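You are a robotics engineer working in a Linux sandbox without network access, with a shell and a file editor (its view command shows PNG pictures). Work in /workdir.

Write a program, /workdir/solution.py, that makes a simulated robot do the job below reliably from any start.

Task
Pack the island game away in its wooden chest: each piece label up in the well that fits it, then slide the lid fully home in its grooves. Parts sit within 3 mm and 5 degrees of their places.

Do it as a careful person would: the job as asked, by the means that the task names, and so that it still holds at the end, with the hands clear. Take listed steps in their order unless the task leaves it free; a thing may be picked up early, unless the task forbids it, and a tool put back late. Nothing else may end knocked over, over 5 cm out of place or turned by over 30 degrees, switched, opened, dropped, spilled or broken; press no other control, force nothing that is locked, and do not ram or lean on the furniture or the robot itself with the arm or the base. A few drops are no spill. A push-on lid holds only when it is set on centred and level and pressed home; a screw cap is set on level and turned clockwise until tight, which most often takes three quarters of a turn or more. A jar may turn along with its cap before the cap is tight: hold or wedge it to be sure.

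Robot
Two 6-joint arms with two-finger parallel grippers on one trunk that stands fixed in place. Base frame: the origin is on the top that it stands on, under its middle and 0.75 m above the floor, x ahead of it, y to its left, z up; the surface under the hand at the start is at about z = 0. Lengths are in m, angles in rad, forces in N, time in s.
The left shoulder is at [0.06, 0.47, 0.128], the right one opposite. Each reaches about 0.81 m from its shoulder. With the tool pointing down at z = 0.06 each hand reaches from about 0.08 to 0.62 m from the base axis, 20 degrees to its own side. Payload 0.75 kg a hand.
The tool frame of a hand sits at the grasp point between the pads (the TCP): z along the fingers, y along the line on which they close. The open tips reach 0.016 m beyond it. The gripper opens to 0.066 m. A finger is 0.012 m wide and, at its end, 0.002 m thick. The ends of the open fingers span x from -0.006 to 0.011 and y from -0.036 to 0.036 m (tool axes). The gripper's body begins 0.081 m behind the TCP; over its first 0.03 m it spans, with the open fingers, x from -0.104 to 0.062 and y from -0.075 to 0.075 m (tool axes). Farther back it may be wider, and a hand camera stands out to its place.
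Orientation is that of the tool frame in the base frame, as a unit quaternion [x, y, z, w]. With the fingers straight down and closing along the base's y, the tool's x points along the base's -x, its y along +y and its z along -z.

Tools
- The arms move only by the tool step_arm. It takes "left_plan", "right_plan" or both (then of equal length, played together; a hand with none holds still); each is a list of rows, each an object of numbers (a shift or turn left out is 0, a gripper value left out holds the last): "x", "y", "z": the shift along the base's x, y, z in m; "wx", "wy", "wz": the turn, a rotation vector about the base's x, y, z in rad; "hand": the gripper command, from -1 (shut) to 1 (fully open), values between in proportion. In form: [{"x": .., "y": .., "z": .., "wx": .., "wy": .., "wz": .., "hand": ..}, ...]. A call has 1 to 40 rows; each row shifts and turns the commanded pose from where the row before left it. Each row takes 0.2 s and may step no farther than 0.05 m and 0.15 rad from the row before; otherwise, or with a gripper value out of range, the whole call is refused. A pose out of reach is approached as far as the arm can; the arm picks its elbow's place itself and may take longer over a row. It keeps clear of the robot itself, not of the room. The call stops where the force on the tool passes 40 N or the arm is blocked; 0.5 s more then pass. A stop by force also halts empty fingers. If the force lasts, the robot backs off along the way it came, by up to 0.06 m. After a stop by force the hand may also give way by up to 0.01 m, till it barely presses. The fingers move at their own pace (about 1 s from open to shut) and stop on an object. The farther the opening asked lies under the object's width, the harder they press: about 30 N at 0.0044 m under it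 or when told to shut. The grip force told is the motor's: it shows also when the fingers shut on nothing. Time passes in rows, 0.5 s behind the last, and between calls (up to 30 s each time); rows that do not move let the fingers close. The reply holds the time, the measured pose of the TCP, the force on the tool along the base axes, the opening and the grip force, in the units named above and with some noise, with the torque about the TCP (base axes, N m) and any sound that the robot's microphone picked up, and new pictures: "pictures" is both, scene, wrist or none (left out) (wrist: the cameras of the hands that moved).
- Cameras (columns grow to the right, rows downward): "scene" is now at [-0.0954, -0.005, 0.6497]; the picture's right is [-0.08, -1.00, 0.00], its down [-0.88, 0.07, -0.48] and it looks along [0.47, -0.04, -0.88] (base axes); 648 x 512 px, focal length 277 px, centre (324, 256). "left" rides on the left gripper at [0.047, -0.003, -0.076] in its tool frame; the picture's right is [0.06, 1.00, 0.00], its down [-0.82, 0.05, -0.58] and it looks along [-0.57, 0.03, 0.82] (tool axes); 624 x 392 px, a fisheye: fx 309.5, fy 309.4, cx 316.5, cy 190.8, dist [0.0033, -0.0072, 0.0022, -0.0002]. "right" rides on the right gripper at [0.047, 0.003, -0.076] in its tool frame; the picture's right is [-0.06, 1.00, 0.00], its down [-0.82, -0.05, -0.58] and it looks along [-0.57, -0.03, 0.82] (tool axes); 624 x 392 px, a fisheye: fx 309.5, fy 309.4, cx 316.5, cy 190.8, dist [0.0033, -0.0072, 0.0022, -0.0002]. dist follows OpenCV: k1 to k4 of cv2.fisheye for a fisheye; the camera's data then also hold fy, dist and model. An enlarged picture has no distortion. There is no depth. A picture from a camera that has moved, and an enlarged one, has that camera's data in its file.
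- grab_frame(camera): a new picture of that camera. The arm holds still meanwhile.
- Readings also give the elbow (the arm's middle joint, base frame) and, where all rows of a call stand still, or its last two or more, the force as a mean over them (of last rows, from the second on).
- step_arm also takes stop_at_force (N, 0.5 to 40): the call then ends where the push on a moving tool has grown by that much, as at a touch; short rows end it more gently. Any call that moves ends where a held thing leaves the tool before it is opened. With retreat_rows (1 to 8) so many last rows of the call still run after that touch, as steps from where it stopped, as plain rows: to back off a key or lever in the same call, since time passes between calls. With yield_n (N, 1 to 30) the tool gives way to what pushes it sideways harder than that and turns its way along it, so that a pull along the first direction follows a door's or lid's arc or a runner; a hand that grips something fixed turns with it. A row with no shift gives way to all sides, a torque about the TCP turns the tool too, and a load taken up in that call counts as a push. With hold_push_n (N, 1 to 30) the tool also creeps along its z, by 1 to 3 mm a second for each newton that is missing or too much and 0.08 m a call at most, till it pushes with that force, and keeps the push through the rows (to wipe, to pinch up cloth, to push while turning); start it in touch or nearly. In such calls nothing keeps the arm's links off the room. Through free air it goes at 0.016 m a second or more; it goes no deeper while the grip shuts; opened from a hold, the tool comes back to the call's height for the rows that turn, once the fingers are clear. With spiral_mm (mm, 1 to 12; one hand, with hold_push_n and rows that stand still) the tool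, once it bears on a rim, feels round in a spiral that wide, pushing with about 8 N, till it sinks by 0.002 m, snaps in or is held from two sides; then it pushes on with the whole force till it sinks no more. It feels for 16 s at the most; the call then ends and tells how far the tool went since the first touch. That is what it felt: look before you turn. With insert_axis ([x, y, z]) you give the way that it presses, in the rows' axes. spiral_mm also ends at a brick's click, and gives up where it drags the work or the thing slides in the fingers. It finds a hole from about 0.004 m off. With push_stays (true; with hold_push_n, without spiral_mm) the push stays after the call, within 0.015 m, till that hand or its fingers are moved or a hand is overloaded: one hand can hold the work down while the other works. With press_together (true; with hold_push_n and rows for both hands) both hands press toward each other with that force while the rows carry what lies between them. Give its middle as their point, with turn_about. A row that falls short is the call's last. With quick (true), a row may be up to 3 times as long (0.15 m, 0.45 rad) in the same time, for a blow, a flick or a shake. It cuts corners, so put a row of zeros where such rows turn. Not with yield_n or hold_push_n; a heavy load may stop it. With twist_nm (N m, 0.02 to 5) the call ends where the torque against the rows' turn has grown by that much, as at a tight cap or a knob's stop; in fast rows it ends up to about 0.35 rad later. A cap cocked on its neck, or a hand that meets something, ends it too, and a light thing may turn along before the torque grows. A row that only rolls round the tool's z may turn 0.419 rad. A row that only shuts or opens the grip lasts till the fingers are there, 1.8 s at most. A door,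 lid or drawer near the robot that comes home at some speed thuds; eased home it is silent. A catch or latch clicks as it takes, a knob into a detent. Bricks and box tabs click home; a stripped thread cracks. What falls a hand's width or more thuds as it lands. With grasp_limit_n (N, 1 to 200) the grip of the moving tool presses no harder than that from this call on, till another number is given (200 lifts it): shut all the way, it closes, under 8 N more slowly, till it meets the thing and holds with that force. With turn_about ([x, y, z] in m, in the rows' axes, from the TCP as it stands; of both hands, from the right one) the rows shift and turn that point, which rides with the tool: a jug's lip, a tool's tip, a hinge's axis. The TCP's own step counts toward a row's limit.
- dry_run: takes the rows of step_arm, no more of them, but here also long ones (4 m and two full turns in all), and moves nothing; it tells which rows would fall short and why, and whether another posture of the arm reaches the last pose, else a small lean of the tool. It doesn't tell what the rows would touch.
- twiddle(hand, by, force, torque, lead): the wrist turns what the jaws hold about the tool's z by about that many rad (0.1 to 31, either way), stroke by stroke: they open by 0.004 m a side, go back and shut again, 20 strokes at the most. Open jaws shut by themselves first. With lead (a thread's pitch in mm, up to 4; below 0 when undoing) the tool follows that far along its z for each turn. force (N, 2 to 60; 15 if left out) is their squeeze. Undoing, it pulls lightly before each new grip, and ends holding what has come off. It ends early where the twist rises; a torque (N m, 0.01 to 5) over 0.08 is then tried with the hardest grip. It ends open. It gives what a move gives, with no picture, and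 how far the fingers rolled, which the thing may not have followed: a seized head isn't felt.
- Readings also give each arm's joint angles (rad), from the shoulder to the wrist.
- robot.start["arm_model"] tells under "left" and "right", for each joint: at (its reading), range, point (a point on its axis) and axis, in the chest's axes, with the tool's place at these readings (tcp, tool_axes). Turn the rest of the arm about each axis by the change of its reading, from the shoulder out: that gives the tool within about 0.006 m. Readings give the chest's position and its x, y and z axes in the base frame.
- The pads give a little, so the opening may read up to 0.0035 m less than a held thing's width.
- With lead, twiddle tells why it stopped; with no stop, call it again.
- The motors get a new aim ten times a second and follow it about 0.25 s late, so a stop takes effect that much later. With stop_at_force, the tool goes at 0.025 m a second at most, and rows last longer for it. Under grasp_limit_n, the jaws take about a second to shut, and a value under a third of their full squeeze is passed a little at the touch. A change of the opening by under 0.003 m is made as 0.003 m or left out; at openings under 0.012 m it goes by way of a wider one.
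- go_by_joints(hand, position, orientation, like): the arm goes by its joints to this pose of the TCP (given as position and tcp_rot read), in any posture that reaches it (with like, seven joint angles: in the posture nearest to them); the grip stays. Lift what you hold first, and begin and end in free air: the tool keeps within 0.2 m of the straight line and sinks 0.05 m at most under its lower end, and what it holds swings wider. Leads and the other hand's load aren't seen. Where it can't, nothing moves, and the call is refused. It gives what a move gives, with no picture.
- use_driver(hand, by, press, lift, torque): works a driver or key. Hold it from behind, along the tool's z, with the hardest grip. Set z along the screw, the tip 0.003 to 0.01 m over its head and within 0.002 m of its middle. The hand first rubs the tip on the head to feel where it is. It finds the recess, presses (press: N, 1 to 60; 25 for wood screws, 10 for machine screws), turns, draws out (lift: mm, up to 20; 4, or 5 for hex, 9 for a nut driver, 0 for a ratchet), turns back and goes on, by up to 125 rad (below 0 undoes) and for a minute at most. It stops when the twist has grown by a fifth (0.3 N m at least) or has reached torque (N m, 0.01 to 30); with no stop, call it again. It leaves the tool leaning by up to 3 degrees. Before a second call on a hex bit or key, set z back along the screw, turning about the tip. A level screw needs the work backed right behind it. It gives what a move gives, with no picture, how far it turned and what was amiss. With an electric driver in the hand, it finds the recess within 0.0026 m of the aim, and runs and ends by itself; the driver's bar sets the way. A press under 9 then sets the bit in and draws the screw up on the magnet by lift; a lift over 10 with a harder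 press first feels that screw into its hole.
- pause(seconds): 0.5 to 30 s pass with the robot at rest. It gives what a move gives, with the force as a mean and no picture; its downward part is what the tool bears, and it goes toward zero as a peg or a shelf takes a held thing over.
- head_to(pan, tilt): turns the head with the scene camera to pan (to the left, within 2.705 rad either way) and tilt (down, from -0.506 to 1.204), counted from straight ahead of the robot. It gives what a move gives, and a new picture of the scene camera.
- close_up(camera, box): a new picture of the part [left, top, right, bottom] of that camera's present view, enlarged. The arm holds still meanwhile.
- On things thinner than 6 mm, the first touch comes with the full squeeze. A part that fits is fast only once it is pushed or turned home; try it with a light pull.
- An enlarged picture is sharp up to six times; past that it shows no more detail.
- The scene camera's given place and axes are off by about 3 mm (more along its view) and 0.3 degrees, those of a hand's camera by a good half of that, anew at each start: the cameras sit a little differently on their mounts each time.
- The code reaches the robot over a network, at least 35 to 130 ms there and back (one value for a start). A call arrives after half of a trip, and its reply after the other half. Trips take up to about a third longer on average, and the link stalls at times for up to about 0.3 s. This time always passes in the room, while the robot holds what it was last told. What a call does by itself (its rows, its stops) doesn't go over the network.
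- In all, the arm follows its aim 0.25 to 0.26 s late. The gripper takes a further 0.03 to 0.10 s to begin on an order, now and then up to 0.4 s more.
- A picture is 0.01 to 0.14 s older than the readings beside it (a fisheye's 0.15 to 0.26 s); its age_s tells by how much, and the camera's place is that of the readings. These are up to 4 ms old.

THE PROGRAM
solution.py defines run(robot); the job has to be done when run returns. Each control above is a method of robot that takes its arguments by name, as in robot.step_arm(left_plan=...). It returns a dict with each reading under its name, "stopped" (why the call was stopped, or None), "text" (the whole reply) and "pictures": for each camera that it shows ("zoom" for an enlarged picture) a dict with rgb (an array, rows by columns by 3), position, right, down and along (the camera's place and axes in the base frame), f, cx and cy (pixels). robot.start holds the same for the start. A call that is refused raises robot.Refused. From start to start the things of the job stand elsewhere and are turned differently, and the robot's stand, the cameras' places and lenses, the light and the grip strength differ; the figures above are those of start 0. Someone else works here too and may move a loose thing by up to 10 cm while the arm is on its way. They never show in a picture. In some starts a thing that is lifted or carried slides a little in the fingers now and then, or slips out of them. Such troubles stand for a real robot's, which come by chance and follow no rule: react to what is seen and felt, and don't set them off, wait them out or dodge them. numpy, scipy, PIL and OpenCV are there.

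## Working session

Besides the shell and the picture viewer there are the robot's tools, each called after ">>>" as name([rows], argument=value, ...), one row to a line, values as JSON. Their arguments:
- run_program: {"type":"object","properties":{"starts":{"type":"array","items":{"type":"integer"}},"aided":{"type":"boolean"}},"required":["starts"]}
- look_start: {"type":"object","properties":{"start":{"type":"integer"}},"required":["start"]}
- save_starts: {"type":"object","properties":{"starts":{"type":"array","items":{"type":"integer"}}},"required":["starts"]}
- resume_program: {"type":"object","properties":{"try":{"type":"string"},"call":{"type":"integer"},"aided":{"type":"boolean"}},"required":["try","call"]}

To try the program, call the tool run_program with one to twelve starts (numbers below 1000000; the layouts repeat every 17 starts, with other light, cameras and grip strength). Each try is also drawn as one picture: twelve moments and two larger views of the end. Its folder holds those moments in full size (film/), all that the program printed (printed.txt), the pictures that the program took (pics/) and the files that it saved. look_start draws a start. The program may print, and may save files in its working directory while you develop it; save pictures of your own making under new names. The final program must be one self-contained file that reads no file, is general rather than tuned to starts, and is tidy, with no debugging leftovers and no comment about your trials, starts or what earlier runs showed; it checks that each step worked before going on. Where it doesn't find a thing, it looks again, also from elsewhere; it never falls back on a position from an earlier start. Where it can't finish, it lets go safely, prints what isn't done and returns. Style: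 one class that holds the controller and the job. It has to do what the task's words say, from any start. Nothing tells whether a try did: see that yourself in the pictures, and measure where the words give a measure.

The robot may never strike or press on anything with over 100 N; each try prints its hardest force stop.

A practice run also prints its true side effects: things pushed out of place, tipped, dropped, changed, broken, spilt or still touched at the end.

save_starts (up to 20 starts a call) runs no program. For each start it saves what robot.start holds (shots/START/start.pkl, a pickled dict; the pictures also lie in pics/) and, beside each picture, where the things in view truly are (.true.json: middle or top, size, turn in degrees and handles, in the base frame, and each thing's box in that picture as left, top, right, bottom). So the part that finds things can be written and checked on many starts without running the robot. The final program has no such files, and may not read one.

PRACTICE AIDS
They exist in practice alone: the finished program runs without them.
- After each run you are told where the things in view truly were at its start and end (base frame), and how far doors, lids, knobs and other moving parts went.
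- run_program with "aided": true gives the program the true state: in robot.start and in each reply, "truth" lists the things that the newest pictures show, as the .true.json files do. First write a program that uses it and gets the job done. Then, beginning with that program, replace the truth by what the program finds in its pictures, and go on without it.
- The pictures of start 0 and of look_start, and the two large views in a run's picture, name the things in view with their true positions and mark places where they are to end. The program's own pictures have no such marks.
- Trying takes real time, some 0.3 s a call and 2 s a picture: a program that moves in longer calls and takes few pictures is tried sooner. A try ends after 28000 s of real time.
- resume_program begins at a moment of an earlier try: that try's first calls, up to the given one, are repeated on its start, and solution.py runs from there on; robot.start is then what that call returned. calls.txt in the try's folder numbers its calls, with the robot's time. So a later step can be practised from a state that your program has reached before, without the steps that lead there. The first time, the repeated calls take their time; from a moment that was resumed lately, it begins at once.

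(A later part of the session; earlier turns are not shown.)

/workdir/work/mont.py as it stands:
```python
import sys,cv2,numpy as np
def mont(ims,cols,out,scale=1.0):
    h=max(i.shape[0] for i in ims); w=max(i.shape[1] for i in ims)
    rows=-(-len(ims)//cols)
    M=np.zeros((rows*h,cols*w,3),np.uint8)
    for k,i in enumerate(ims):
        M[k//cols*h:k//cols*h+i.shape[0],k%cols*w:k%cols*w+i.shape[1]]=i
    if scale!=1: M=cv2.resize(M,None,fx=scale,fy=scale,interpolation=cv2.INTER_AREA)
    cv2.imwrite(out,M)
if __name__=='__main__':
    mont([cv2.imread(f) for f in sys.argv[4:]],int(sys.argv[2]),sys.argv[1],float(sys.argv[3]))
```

View /workdir/work/a.png

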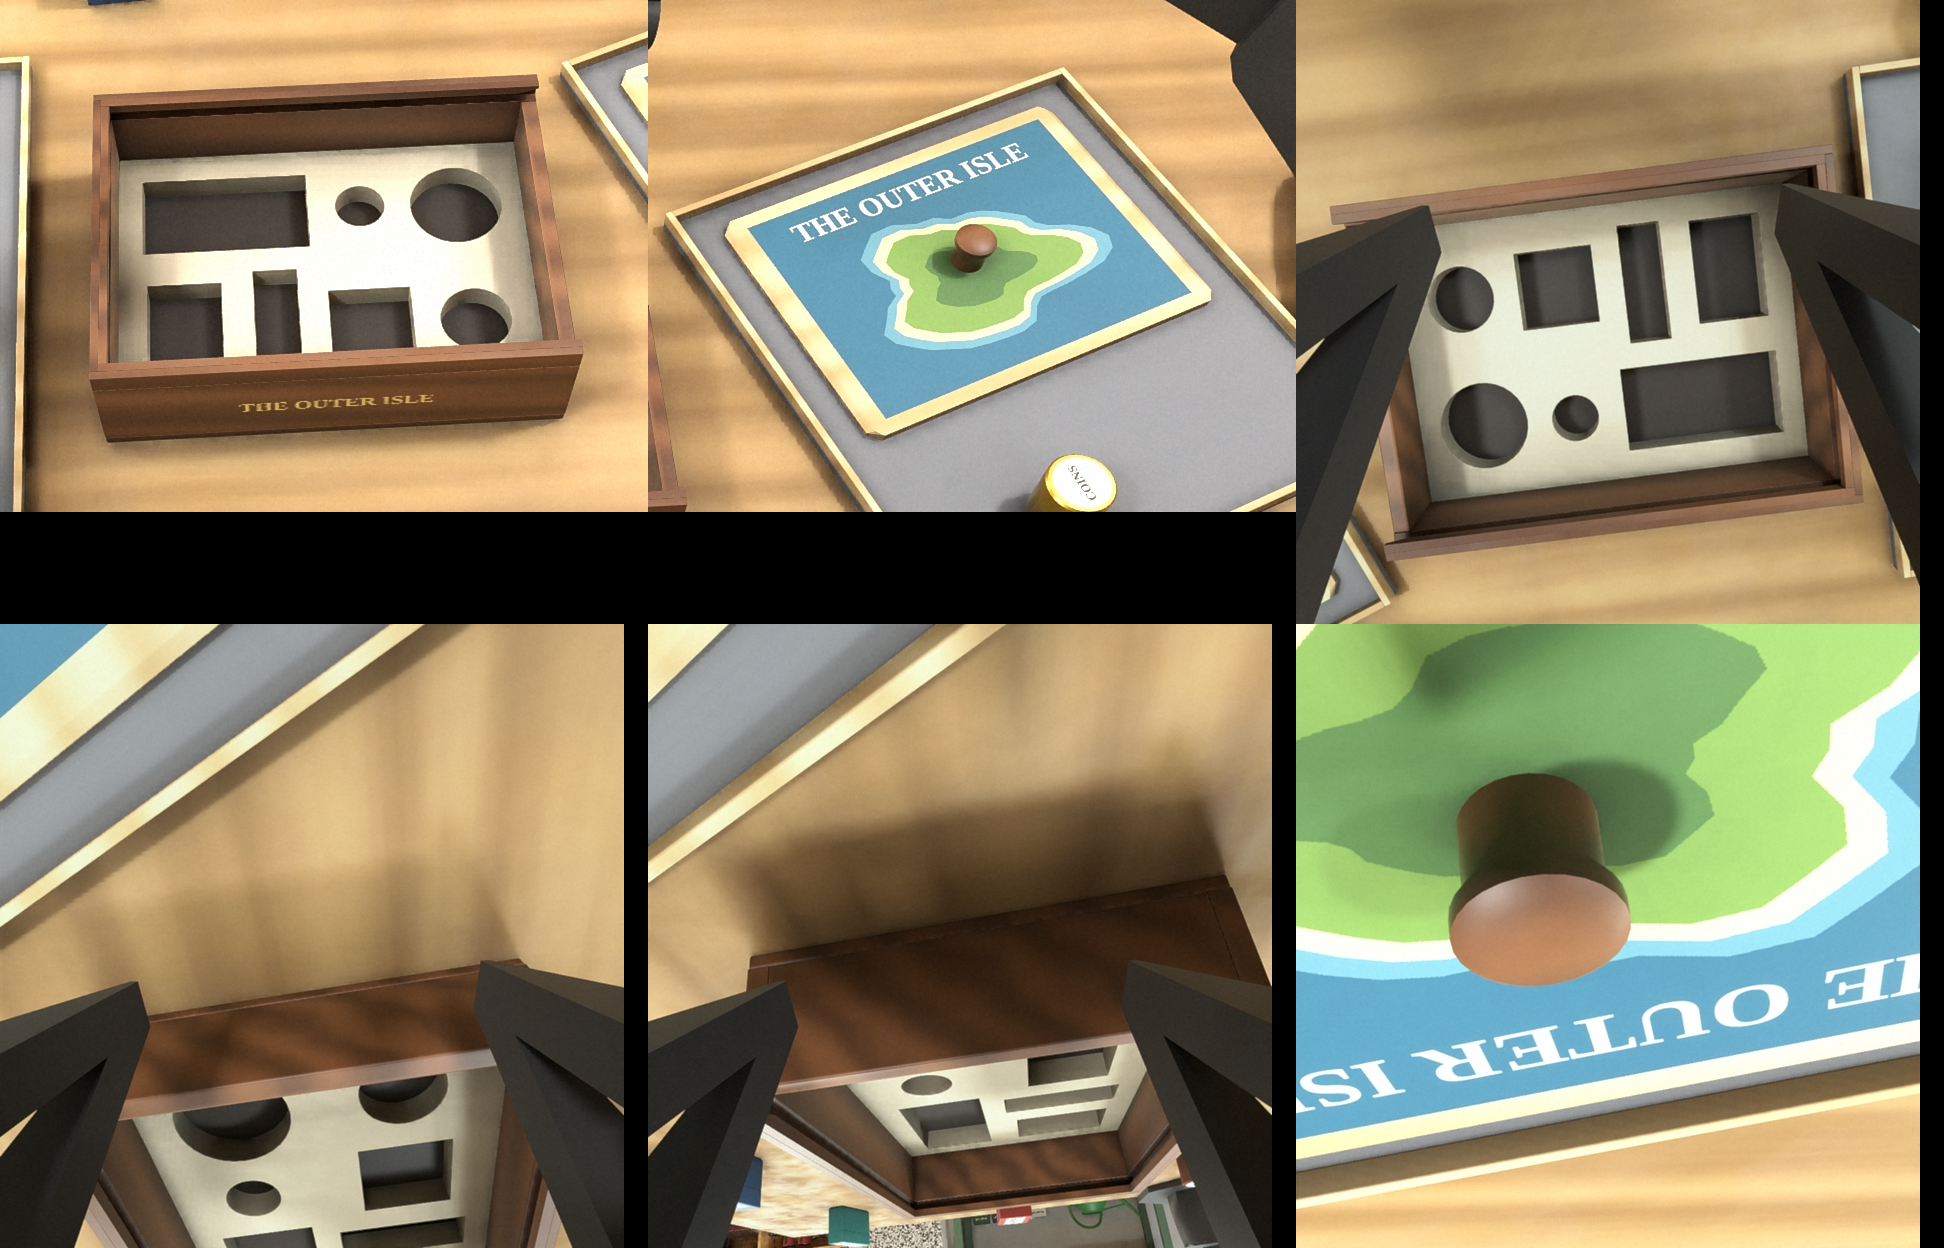

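View /workdir/work/b.png

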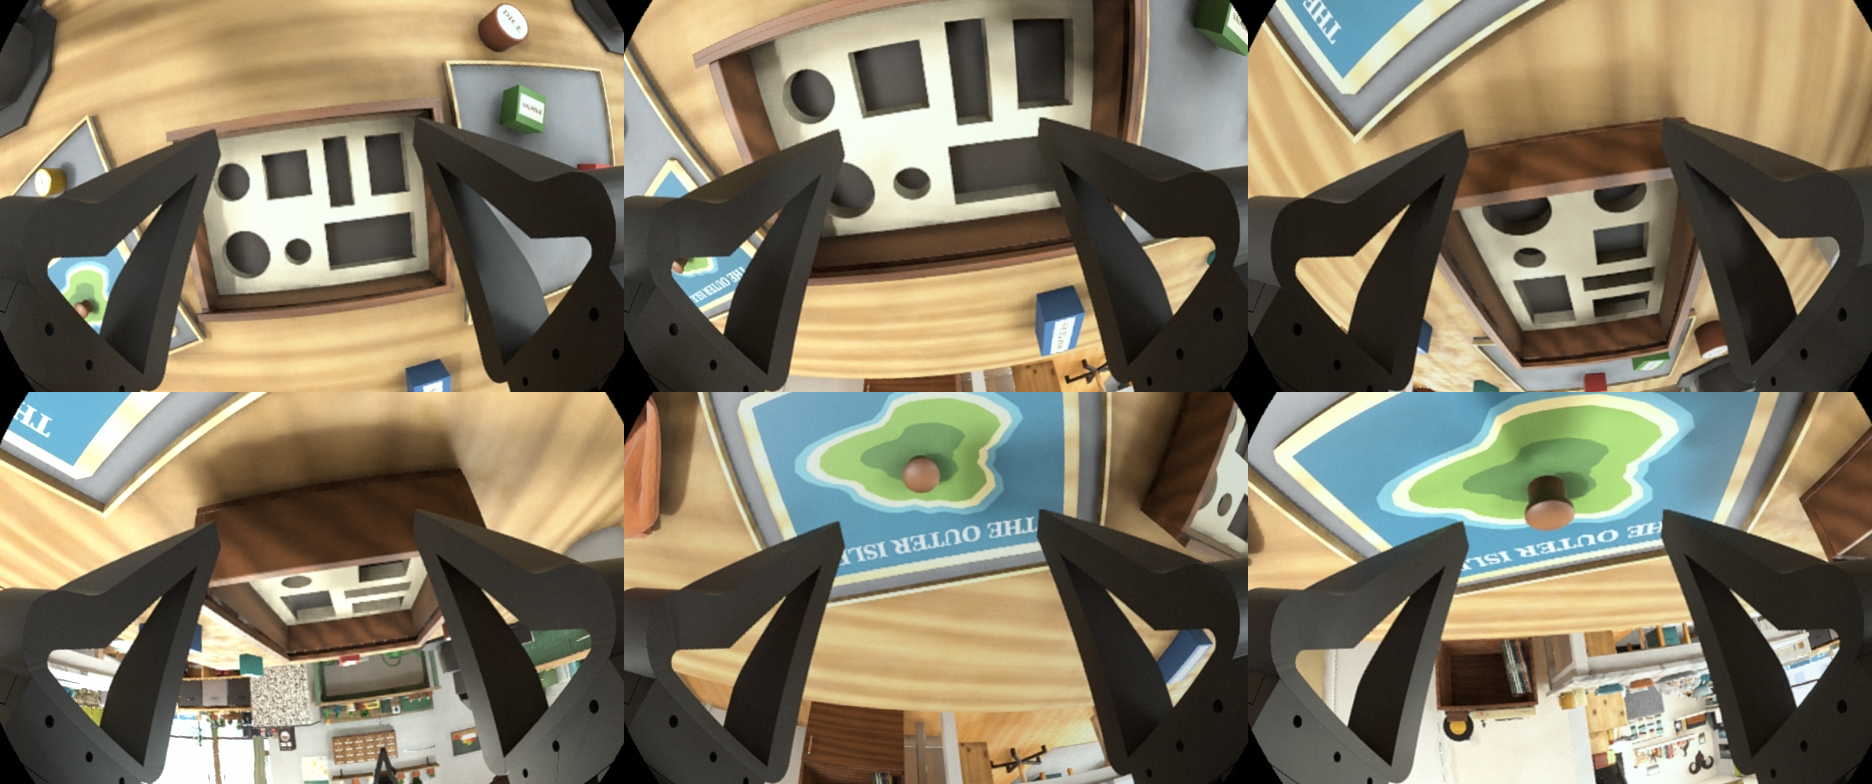

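```bash
cd /workdir; cat > work/geo.py <<'EOF'
import numpy as np, cv2
from scipy.spatial.transform import Rotation as Rot
DOWN=Rot.from_matrix(np.diag([-1,1,-1.]))
def ori(yaw,pitch=0,roll=0): return Rot.from_euler('z',yaw,degrees=True)*Rot.from_euler('y',pitch,degrees=True)*Rot.from_euler('x',roll,degrees=True)*DOWN
def proj(pic,P):
    d=np.atleast_2d(P)-pic['position']; x,y,z=d@pic['right'],d@pic['down'],d@pic['along']
    if pic.get('model')=='fisheye':
        r=np.hypot(x,y)+1e-12; th=np.arctan2(r,z); k=pic['dist']
        td=th*(1+k[0]*th**2+k[1]*th**4+k[2]*th**6+k[3]*th**8)
        return np.c_[pic['cx']+pic['f']*td*x/r,pic['cy']+pic['fy']*td*y/r]
    return np.c_[pic['cx']+pic['f']*x/z, pic['cy']+pic['f']*y/z]
EOF
cat > work/exp_head.py <<'EOF'
import pickle, time
LOG=[]
class X:
    def __init__(s,robot):
        s.robot=robot; s.r=robot.start; s.pic=dict(robot.start['pictures'])
        s.cmd={h:(np.array(robot.start[h+'_position']),Rot.from_quat(robot.start[h+'_tcp_rot'])) for h in ('left','right')}
        s.keep('start',robot.start)
    def keep(s,tag,r):
        r=dict(r); r['cmd']={h:(v[0].copy(),v[1].as_quat()) for h,v in s.cmd.items()}
        LOG.append((tag,r))
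        if 'left_position' in r: s.r=r
        s.pic.update(r.get('pictures',{}))
        if r['stopped']: print(tag,'STOPPED',r['text'])
        return r
    def go(s,h,p,R,pics='none',hand=None,still=2,tag='go',step=0.04,**kw):
        p0,R0=s.cmd[h]; dp=np.array(p)-p0; w=(R*R0.inv()).as_rotvec()
        n=int(max(1,np.ceil(np.linalg.norm(dp)/step),np.ceil(np.linalg.norm(w)/0.14)))
        rows=[dict(x=dp[0]/n,y=dp[1]/n,z=dp[2]/n,wx=w[0]/n,wy=w[1]/n,wz=w[2]/n) for i in range(n)]+[dict(x=0.) for i in range(still)]
        if hand is not None: rows[0]['hand']=hand
        s.cmd[h]=(np.array(p,float),R)
        return s.keep(tag,s.robot.step_arm(**{h+'_plan':rows},pictures=pics,**kw))
    def zoom(s,cam,P,w,tag='zoom'):
        u,v=proj(s.pic[cam],P)[0]; H,W=s.pic[cam]['rgb'].shape[:2]
        hh=w*(0.79 if cam=='scene' else 1)
        u=np.clip(u,w,W-w); v=np.clip(v,hh,H-hh)
        return s.keep(tag,s.robot.close_up(camera=cam,box=[int(u-w),int(v-hh),int(u+w),int(v+hh)]))
def frame(t):
    R=Rot.from_euler('z',t['yaw'],degrees=True); c=np.array(t['centre'])*[1,1,0]
    return lambda p: c+R.apply(p)
EOF
cat > work/exp2.py <<'EOF'
def run(robot):
    x=X(robot); T={t['name']:t for t in robot.start['truth']}
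    C=frame(T['wooden game chest']); L=frame(T['sliding lid'])
    try:
        # fingers seen from the scene camera
        x.go('left',[0.3,0.4,0.25],ori(0))
        p=[0.2,-0.05,0.3]
        x.go('right',p,ori(0,-50),'scene'); x.zoom('scene',np.array(p)+[-0.03,0,0.03],70,'finger front')
        x.go('right',p,ori(0,-50),'both',hand=0.0,still=6); x.zoom('scene',np.array(p)+[-0.03,0,0.03],70,'finger front half')
        x.go('right',p,ori(90,0,0),'scene',hand=1.0,still=3); x.zoom('scene',np.array(p)+[0,0,0.04],70,'finger side')
        for yaw,tag in ((90,'c90'),(0,'c0'),(-60,'c-60')):
            R=ori(yaw,0); cam=C([0,0,0.02])+Rot.from_euler('z',yaw,degrees=True).apply([-0.06,0,0.23])
            x.go('right',cam-R.apply([0.047,0,-0.076]),R,'wrist'); x.zoom('right',C([0,0,0.02]),170,tag)
        x.go('right',C([0.2,0,0.17]),ori(90,0))
        for sy in (1,-1):
            x.go('right',C([0.145,sy*0.065,0.085]),ori(90,-25),'wrist'); x.zoom('right',C([0.113,sy*0.078,0.056]),70,'mouth')
        x.go('right',C([0.2,0,0.15]),ori(90,0))
        for sx,sy in ((-1,1),(-1,-1)):
            x.go('right',L([-0.15,sy*0.07,0.05]),ori(-70,-10),'wrist'); x.zoom('right',L([-0.105,sy*0.072,0.008]),70,'lid lead')
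        x.go('right',L([-0.15,-0.07,0.12]),ori(-70,-10))
        for yaw in (20,):
            R=ori(yaw,10); cam=L([0,0,0.01])+Rot.from_euler('z',yaw,degrees=True).apply([-0.02,0,0.25])
            x.go('right',cam-R.apply([0.047,0,-0.076]),R,'wrist'); x.zoom('right',L([0,0,0.01]),170,'lid top')
        x.go('right',L([0.1,-0.10,0.06]),ori(20,-10),'wrist'); x.zoom('right',L([0.108,-0.075,0.008]),70,'lid trail')
        x.go('right',L([0.1,-0.10,0.15]),ori(20,0))
        for n,h in (('coin tin','right'),('sand timer','right'),('ship box','left'),('pawn box','left'),('dice cup','left'),('tide card box','left'),('map tile box','left')):
            t=T[n]; top=np.array(t['centre'])*[1,1,0]+[0,0,t['foot_top_z'][1]]
            yaw=(t['yaw']+90)%180-90
            if n=='sand timer': yaw=90
            x.go(h,top+[0,0,0.13],ori(yaw))
            x.go(h,top+[0,0,0.05],ori(yaw),'wrist',tag='hover '+n); x.zoom(h,t['centre'],90,'piece '+n)
            x.go(h,top+[0,0,0.13],ori(yaw))
            if n=='sand timer': x.go(h,[0.3,-0.35,0.2],ori(0))
        # small steps
        p=C([0,0,0.13]); R=ori(0)
        x.go('left',p,R,tag='fine')
        x.keep('fine pause',robot.pause(seconds=2))
        for ax in range(3):
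            for k in [1]*8+[-1]*14+[1]*6:
                p=p+np.eye(3)[ax]*k*0.002
                x.go('left',p,R,still=0,tag='fine')
    finally:
        pickle.dump(LOG,open('log.pkl','wb'))
EOF
cat work/geo.py work/exp_head.py work/exp2.py > solution.py
```

```text
(no output)
```

>>> run_program(starts=[0], aided=true)

```text
start 0: the program ran to its end; ended at 161 s after 144 calls; force stops 0; side effects: none; picture: runs/004_start0/film.png
truly, at the start (base frame, m): wooden game chest middle [0.325, -0.043, 0.032], turned -91.0 degrees; map tile box middle [0.572, 0.059, 0.02], turned -177.0 degrees; dice cup middle [0.159, 0.19, 0.022], turned 34.0 degrees; sand timer middle [0.007, -0.151, 0.022], turned -1.0 degrees; ship box middle [0.343, 0.315, 0.023], turned 171.0 degrees; tide card box middle [0.552, 0.335, 0.022], turned -167.0 degrees; pawn box middle [0.254, 0.191, 0.022], turned -111.0 degrees; coin tin middle [0.252, -0.354, 0.021], turned 16.0 degrees; sliding lid middle [0.413, -0.346, 0.017], turned -70.0 degrees; parts tray middle [0.34, 0.245, 0.006], turned -90.0 degrees; parts tray middle [0.368, -0.363, 0.006], turned -70.0 degrees
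truly, at the end (base frame, m): wooden game chest middle [0.243, -0.024, 0.032], turned -92.0 degrees; map tile box middle [0.572, 0.059, 0.02], turned -177.0 degrees; dice cup middle [0.159, 0.19, 0.022], turned 34.0 degrees; sand timer middle [0.007, -0.151, 0.022], turned -1.0 degrees; ship box middle [0.343, 0.315, 0.023], turned 171.0 degrees; tide card box middle [0.552, 0.335, 0.022], turned -167.0 degrees; pawn box middle [0.254, 0.191, 0.022], turned -111.0 degrees; coin tin middle [0.252, -0.354, 0.021], turned 16.0 degrees; sliding lid middle [0.413, -0.346, 0.017], turned -70.0 degrees; parts tray middle [0.34, 0.245, 0.006], turned -90.0 degrees; parts tray middle [0.368, -0.363, 0.006], turned -70.0 degrees; orange walking shorts middle [0.397, -0.712, 0.028], its own corners (two of the hem, then the upper outer ends) [[0.434, -0.735, 0.001], [0.426, -0.641, 0.001], [0.44, -0.628, 0.044], [0.463, -0.754, 0.011]], the middle of its top edge [0.406, -0.629, 0.051], 22% lying open
```

```bash
cd /workdir; python3 -c "
import pickle,cv2,numpy as np,sys
sys.path.insert(0,'work')
from mont import mont
from geo import *
np.set_printoptions(precision=4,suppress=True,linewidth=200)
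L=pickle.load(open('runs/004_start0/log.pkl','rb'))
Z=[]
for i,(t,r) in enumerate(L):
    if t=='fine': continue
    c=[x['centre'] for x in r.get('truth',[]) if 'chest' in x['name']]
    s=''
    if 'left_position' in r:
      for h in ('left','right'):
        s+=' %s %s %s'%(h[0],np.round((np.array(r[h+'_position'])-r['cmd'][h][0])*1e3,1),np.round(np.degrees((Rot.from_quat(r[h+'_tcp_rot'])*Rot.from_quat(r['cmd'][h][1]).inv()).as_rotvec()),1))
    if c or s: print(i,t,r.get('t'),c,s, r.get('right_wrist_force'))
    if 'zoom' in r.get('pictures',{}): Z.append(r['pictures']['zoom']['rgb'][:,:,::-1])
mont(Z[:6],3,'work/a.png'); mont(Z[6:12],3,'work/b.png'); mont(Z[12:],4,'work/c.png',0.75)
"
```

```text
0 start 0.0 [[0.325, -0.043, 0.032]]  l [0. 0. 0.] [0. 0. 0.] r [0. 0. 0.] [0. 0. 0.] [0.8, 0.3, -1.0]
1 go 2.2 [[0.325, -0.043, 0.032]]  l [-2.   1.7  0.2] [0.  0.9 0. ] r [-0.1 -0.2  0. ] [-0.1 -0.   0. ] [2.4, 1.6, 2.1]
2 go 4.6 [[0.325, -0.043, 0.032]]  l [-2.3  1.8 -0.1] [0.  0.9 0. ] r [-0.9  5.1 -4.1] [-1.2 -0.6  1. ] [1.0, 4.3, 1.4]
3 finger front None [[0.325, -0.043, 0.032]]  None
4 go 7.1 [[0.325, -0.043, 0.032]]  l [-2.4  2.2 -0.1] [0.  0.9 0. ] r [-1.   4.7 -4.3] [-1.3 -0.6  1.1] [0.2, 4.5, 1.5]
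5 finger front half None [[0.325, -0.043, 0.032]]  None
6 go 11.1 [[0.325, -0.043, 0.032]]  l [-2.4  2.5  0.1] [0.  0.9 0.1] r [-1.5 -0.7  6. ] [ 0.1  1.4 -0.2] [-1.5, -6.4, -4.5]
7 finger side None [[0.325, -0.043, 0.032]]  None
8 go 13.2 [[0.325, -0.043, 0.032]]  l [-2.6  2.3  0.1] [-0.1  0.9  0.1] r [-1.6 -2.2 11. ] [ 0.6  1.4 -0.2] [0.1, 0.7, 1.7]
9 c90 None [[0.325, -0.043, 0.032]]  None
10 go 16.7 [[0.325, -0.043, 0.032]]  l [-2.7  2.4  0.1] [-0.2  0.8  0.1] r [ 0.3 -3.4  4.9] [ 0.5 -0.3 -0.1] [-2.0, -3.1, -1.1]
11 c0 None [[0.325, -0.043, 0.032]]  None
12 go 19.4 [[0.325, -0.043, 0.032]]  l [-2.8  2.4  0.2] [-0.2  0.8  0.1] r [-1.5 -3.9  4.8] [-1.  -0.6  0.1] [-1.8, -1.5, -0.3]
13 c-60 None [[0.325, -0.043, 0.032]]  None
14 go 24.4 [[0.325, -0.043, 0.032]]  l [-2.9  2.5  0.4] [-0.2  0.7  0.1] r [0.2 1.4 0.8] [-0.5  2.4 -0.3] [3.5, 3.4, 1.0]
15 go 26.2 [[0.248, -0.025, 0.032]]  l [-3.1  2.5  0.6] [-0.2  0.7  0.1] r [-1.5 -1.2 12.4] [0.4 1.1 0.5] [1.8, 0.4, 1.1]
16 mouth None [[0.243, -0.024, 0.032]]  None
17 go 28.1 [[0.243, -0.024, 0.032]]  l [-3.1  2.5  0.7] [-0.3  0.6  0.1] r [-1.7 -3.2  1.5] [-0.3  2.4  0.6] [3.7, 2.6, -0.9]
18 mouth None [[0.243, -0.024, 0.032]]  None
19 go 30.0 [[0.243, -0.024, 0.032]]  l [-3.2  2.6  0.8] [-0.3  0.6  0.1] r [-3.5 -1.3  8.9] [0.6 1.9 0. ] [-2.9, -1.8, -0.9]
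20 go 35.0 [[0.243, -0.024, 0.032]]  l [-3.2  2.6  1. ] [-0.3  0.5  0.1] r [-4.5 -2.7  6.2] [-1.2 -0.6  0.7] [-3.3, -3.1, -0.7]
21 lid lead None [[0.243, -0.024, 0.032]]  None
22 go 37.0 [[0.243, -0.024, 0.032]]  l [-3.3  2.6  1.1] [-0.3  0.5  0.1] r [-1.  -2.3 -0.2] [-2.   0.   0.2] [2.5, 3.1, -0.5]
23 lid lead None [[0.243, -0.024, 0.032]]  None
24 go 38.5 [[0.243, -0.024, 0.032]]  l [-3.4  2.7  1.2] [-0.3  0.5  0.1] r [-2.8 -2.  -4. ] [-2.3  0.3 -0.2] [0.6, -0.1, -2.2]
25 go 41.9 [[0.243, -0.024, 0.032]]  l [-3.5  2.7  1.3] [-0.3  0.5  0.1] r [-2.  -1.2  5.3] [ 1.   0.1 -0.4] [-3.5, -2.0, -2.6]
26 lid top None [[0.243, -0.024, 0.032]]  None
27 go 44.0 [[0.243, -0.024, 0.032]]  l [-3.5  2.7  1.4] [-0.3  0.3  0.1] r [-2.3  1.   2.9] [1.3 1.2 0.4] [3.5, 0.8, -0.7]
28 lid trail None [[0.243, -0.024, 0.032]]  None
29 go 45.8 [[0.243, -0.024, 0.032]]  l [-3.5  2.7  1.5] [-0.3  0.3  0.1] r [ 0.7 -0.8  1.7] [ 1.1  1.5 -0.2] [-0.5, 0.2, -1.9]
30 go 47.6 [[0.243, -0.024, 0.032]]  l [-3.5  2.7  1.5] [-0.3  0.3  0.1] r [-0.4 -0.8  8.4] [ 0.9  0.4 -0.1] [3.8, 1.7, -0.1]
31 hover coin tin 49.2 [[0.243, -0.024, 0.032]]  l [-3.6  2.7  1.6] [-0.3  0.3  0.1] r [-1.6 -1.6 13.3] [ 1.5 -0.7 -0.3] [0.3, -0.3, 1.9]
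32 piece coin tin None [[0.243, -0.024, 0.032]]  None
33 go 50.9 [[0.243, -0.024, 0.032]]  l [-3.6  2.7  1.7] [-0.3  0.3  0.1] r [-2.4 -1.6  2.7] [0.5 1.1 0.1] [-0.4, 0.7, -2.4]
34 go 53.9 [[0.243, -0.024, 0.032]]  l [-3.6  2.7  1.7] [-0.3  0.3  0.1] r [ 1.9 -3.   7.8] [ 0.1  1.1 -0.5] [0.4, -3.8, -2.2]
35 hover sand timer 55.3 [[0.243, -0.024, 0.032]]  l [-3.4  2.5  1.7] [-0.3  0.3  0.1] r [ 0.6  2.1 12.2] [ 0.7  1.1 -0.3] [-0.3, 0.4, 1.9]
36 piece sand timer None [[0.243, -0.024, 0.032]]  None
37 go 56.8 [[0.243, -0.024, 0.032]]  l [-3.5  2.5  1.7] [-0.3  0.3  0.1] r [-0.2 -1.  -4.6] [-1.8  0.8 -0.2] [0.5, 0.9, -2.3]
38 go 60.2 [[0.243, -0.024, 0.032]]  l [-3.5  2.6  1.8] [-0.3  0.3  0.1] r [-2.9 -3.8  5.7] [ 0.9 -0.5  0.5] [-3.3, -1.5, -2.3]
39 go 62.0 [[0.243, -0.024, 0.032]]  l [-2.7  2.1  4.2] [-0.7 -0.3  0.1] r [-2.5 -3.8  6.1] [ 0.9 -0.5  0.5] [-2.4, -0.6, -2.6]
40 hover ship box 63.6 [[0.243, -0.024, 0.032]]  l [-0.8  0.4  8.1] [-0.7 -0.5  0.1] r [-2.1 -3.7  6.5] [ 0.9 -0.6  0.3] [-1.2, -0.4, -1.9]
41 piece ship box None [[0.243, -0.024, 0.032]]  None
42 go 65.4 [[0.243, -0.024, 0.032]]  l [-4.5  2.2 -8. ] [ 0.1  1.5 -0.1] r [-1.9 -3.6  6.7] [ 0.9 -0.6  0.3] [-1.8, 0.1, -2.2]
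43 go 68.4 [[0.243, -0.024, 0.032]]  l [-1.4  3.7  2.9] [ 1.  -0.6 -0.1] r [-1.6 -3.6  7. ] [ 0.9 -0.6  0.3] [-2.0, 0.4, -0.5]
44 hover pawn box 70.0 [[0.243, -0.024, 0.032]]  l [-0.1  0.7  9.9] [ 0.4 -0.8 -0.1] r [-2.  -3.8  7.1] [ 0.9 -0.6  0.3] [-1.6, -0.3, 0.2]
45 piece pawn box None [[0.243, -0.024, 0.032]]  None
46 go 71.8 [[0.243, -0.024, 0.032]]  l [ 0.8  3.5 -7. ] [ 2.5  0.4 -0. ] r [-1.8 -3.8  7.2] [ 0.9 -0.6  0.3] [-1.3, 0.0, -0.5]
47 go 73.8 [[0.243, -0.024, 0.032]]  l [ 1.5 -2.3  0.3] [ 1.  -0.5  0.3] r [-1.7 -3.8  7.2] [ 1.  -0.6  0.3] [-0.7, -0.2, -0.4]
48 hover dice cup 75.2 [[0.243, -0.024, 0.032]]  l [-1.4  1.5  9. ] [-0.2 -0.9 -0.2] r [-1.7 -3.8  7.3] [ 1.  -0.6  0.3] [-1.5, -0.6, -0.1]
49 piece dice cup None [[0.243, -0.024, 0.032]]  None
50 go 76.7 [[0.243, -0.024, 0.032]]  l [-1.9  2.5 -4.1] [ 1.9 -0.3  0.1] r [-1.6 -3.8  7.3] [ 1.  -0.6  0.3] [-1.0, 0.2, -0.4]
51 go 79.9 [[0.243, -0.024, 0.032]]  l [-1.9  3.6 -0.3] [-0.4  0.1  0.3] r [-1.5 -3.7  7.3] [ 1.  -0.6  0.3] [-0.7, -0.4, -0.9]
52 hover tide card box 81.4 [[0.243, -0.024, 0.032]]  l [0.7 2.3 4.5] [-0.4 -0.3  0.3] r [-1.5 -3.7  7.3] [ 0.9 -0.6  0.3] [-0.5, 0.7, 0.1]
53 piece tide card box None [[0.243, -0.024, 0.032]]  None
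54 go 82.9 [[0.243, -0.024, 0.032]]  l [ 0.6  1.1 -7.5] [-0.1  0.9 -0. ] r [-1.5 -3.7  7.2] [ 0.9 -0.6  0.3] [-0.1, -0.2, -0.6]
55 go 84.3 [[0.243, -0.024, 0.032]]  l [ -9.5 173.2   5.4] [-0.4 -0.6  6.5] r [-1.5 -3.8  7.2] [ 0.9 -0.6  0.3] [-0.3, 0.0, -0.7]
56 hover map tile box 85.9 [[0.243, -0.024, 0.032]]  l [-20.3 174.8 -23.3] [1.3 2.8 6.4] r [-1.  -3.6  7.2] [ 0.9 -0.5  0.3] [-0.5, -0.7, -0.8]
57 piece map tile box None [[0.243, -0.024, 0.032]]  None
58 go 87.7 [[0.243, -0.024, 0.032]]  l [-13.9 167.8   4.7] [-0.7 -0.7  5.9] r [-1.  -3.6  7.2] [ 0.9 -0.5  0.3] [-1.2, -0.8, 0.9]
60 fine pause 92.8 [[0.243, -0.024, 0.032]]  l [-13.  170.6  -9.8] [1.  0.6 6.3] r [-1.  -3.6  7.1] [ 0.9 -0.5  0.3] [-1.3, 0.3, 0.2]
```

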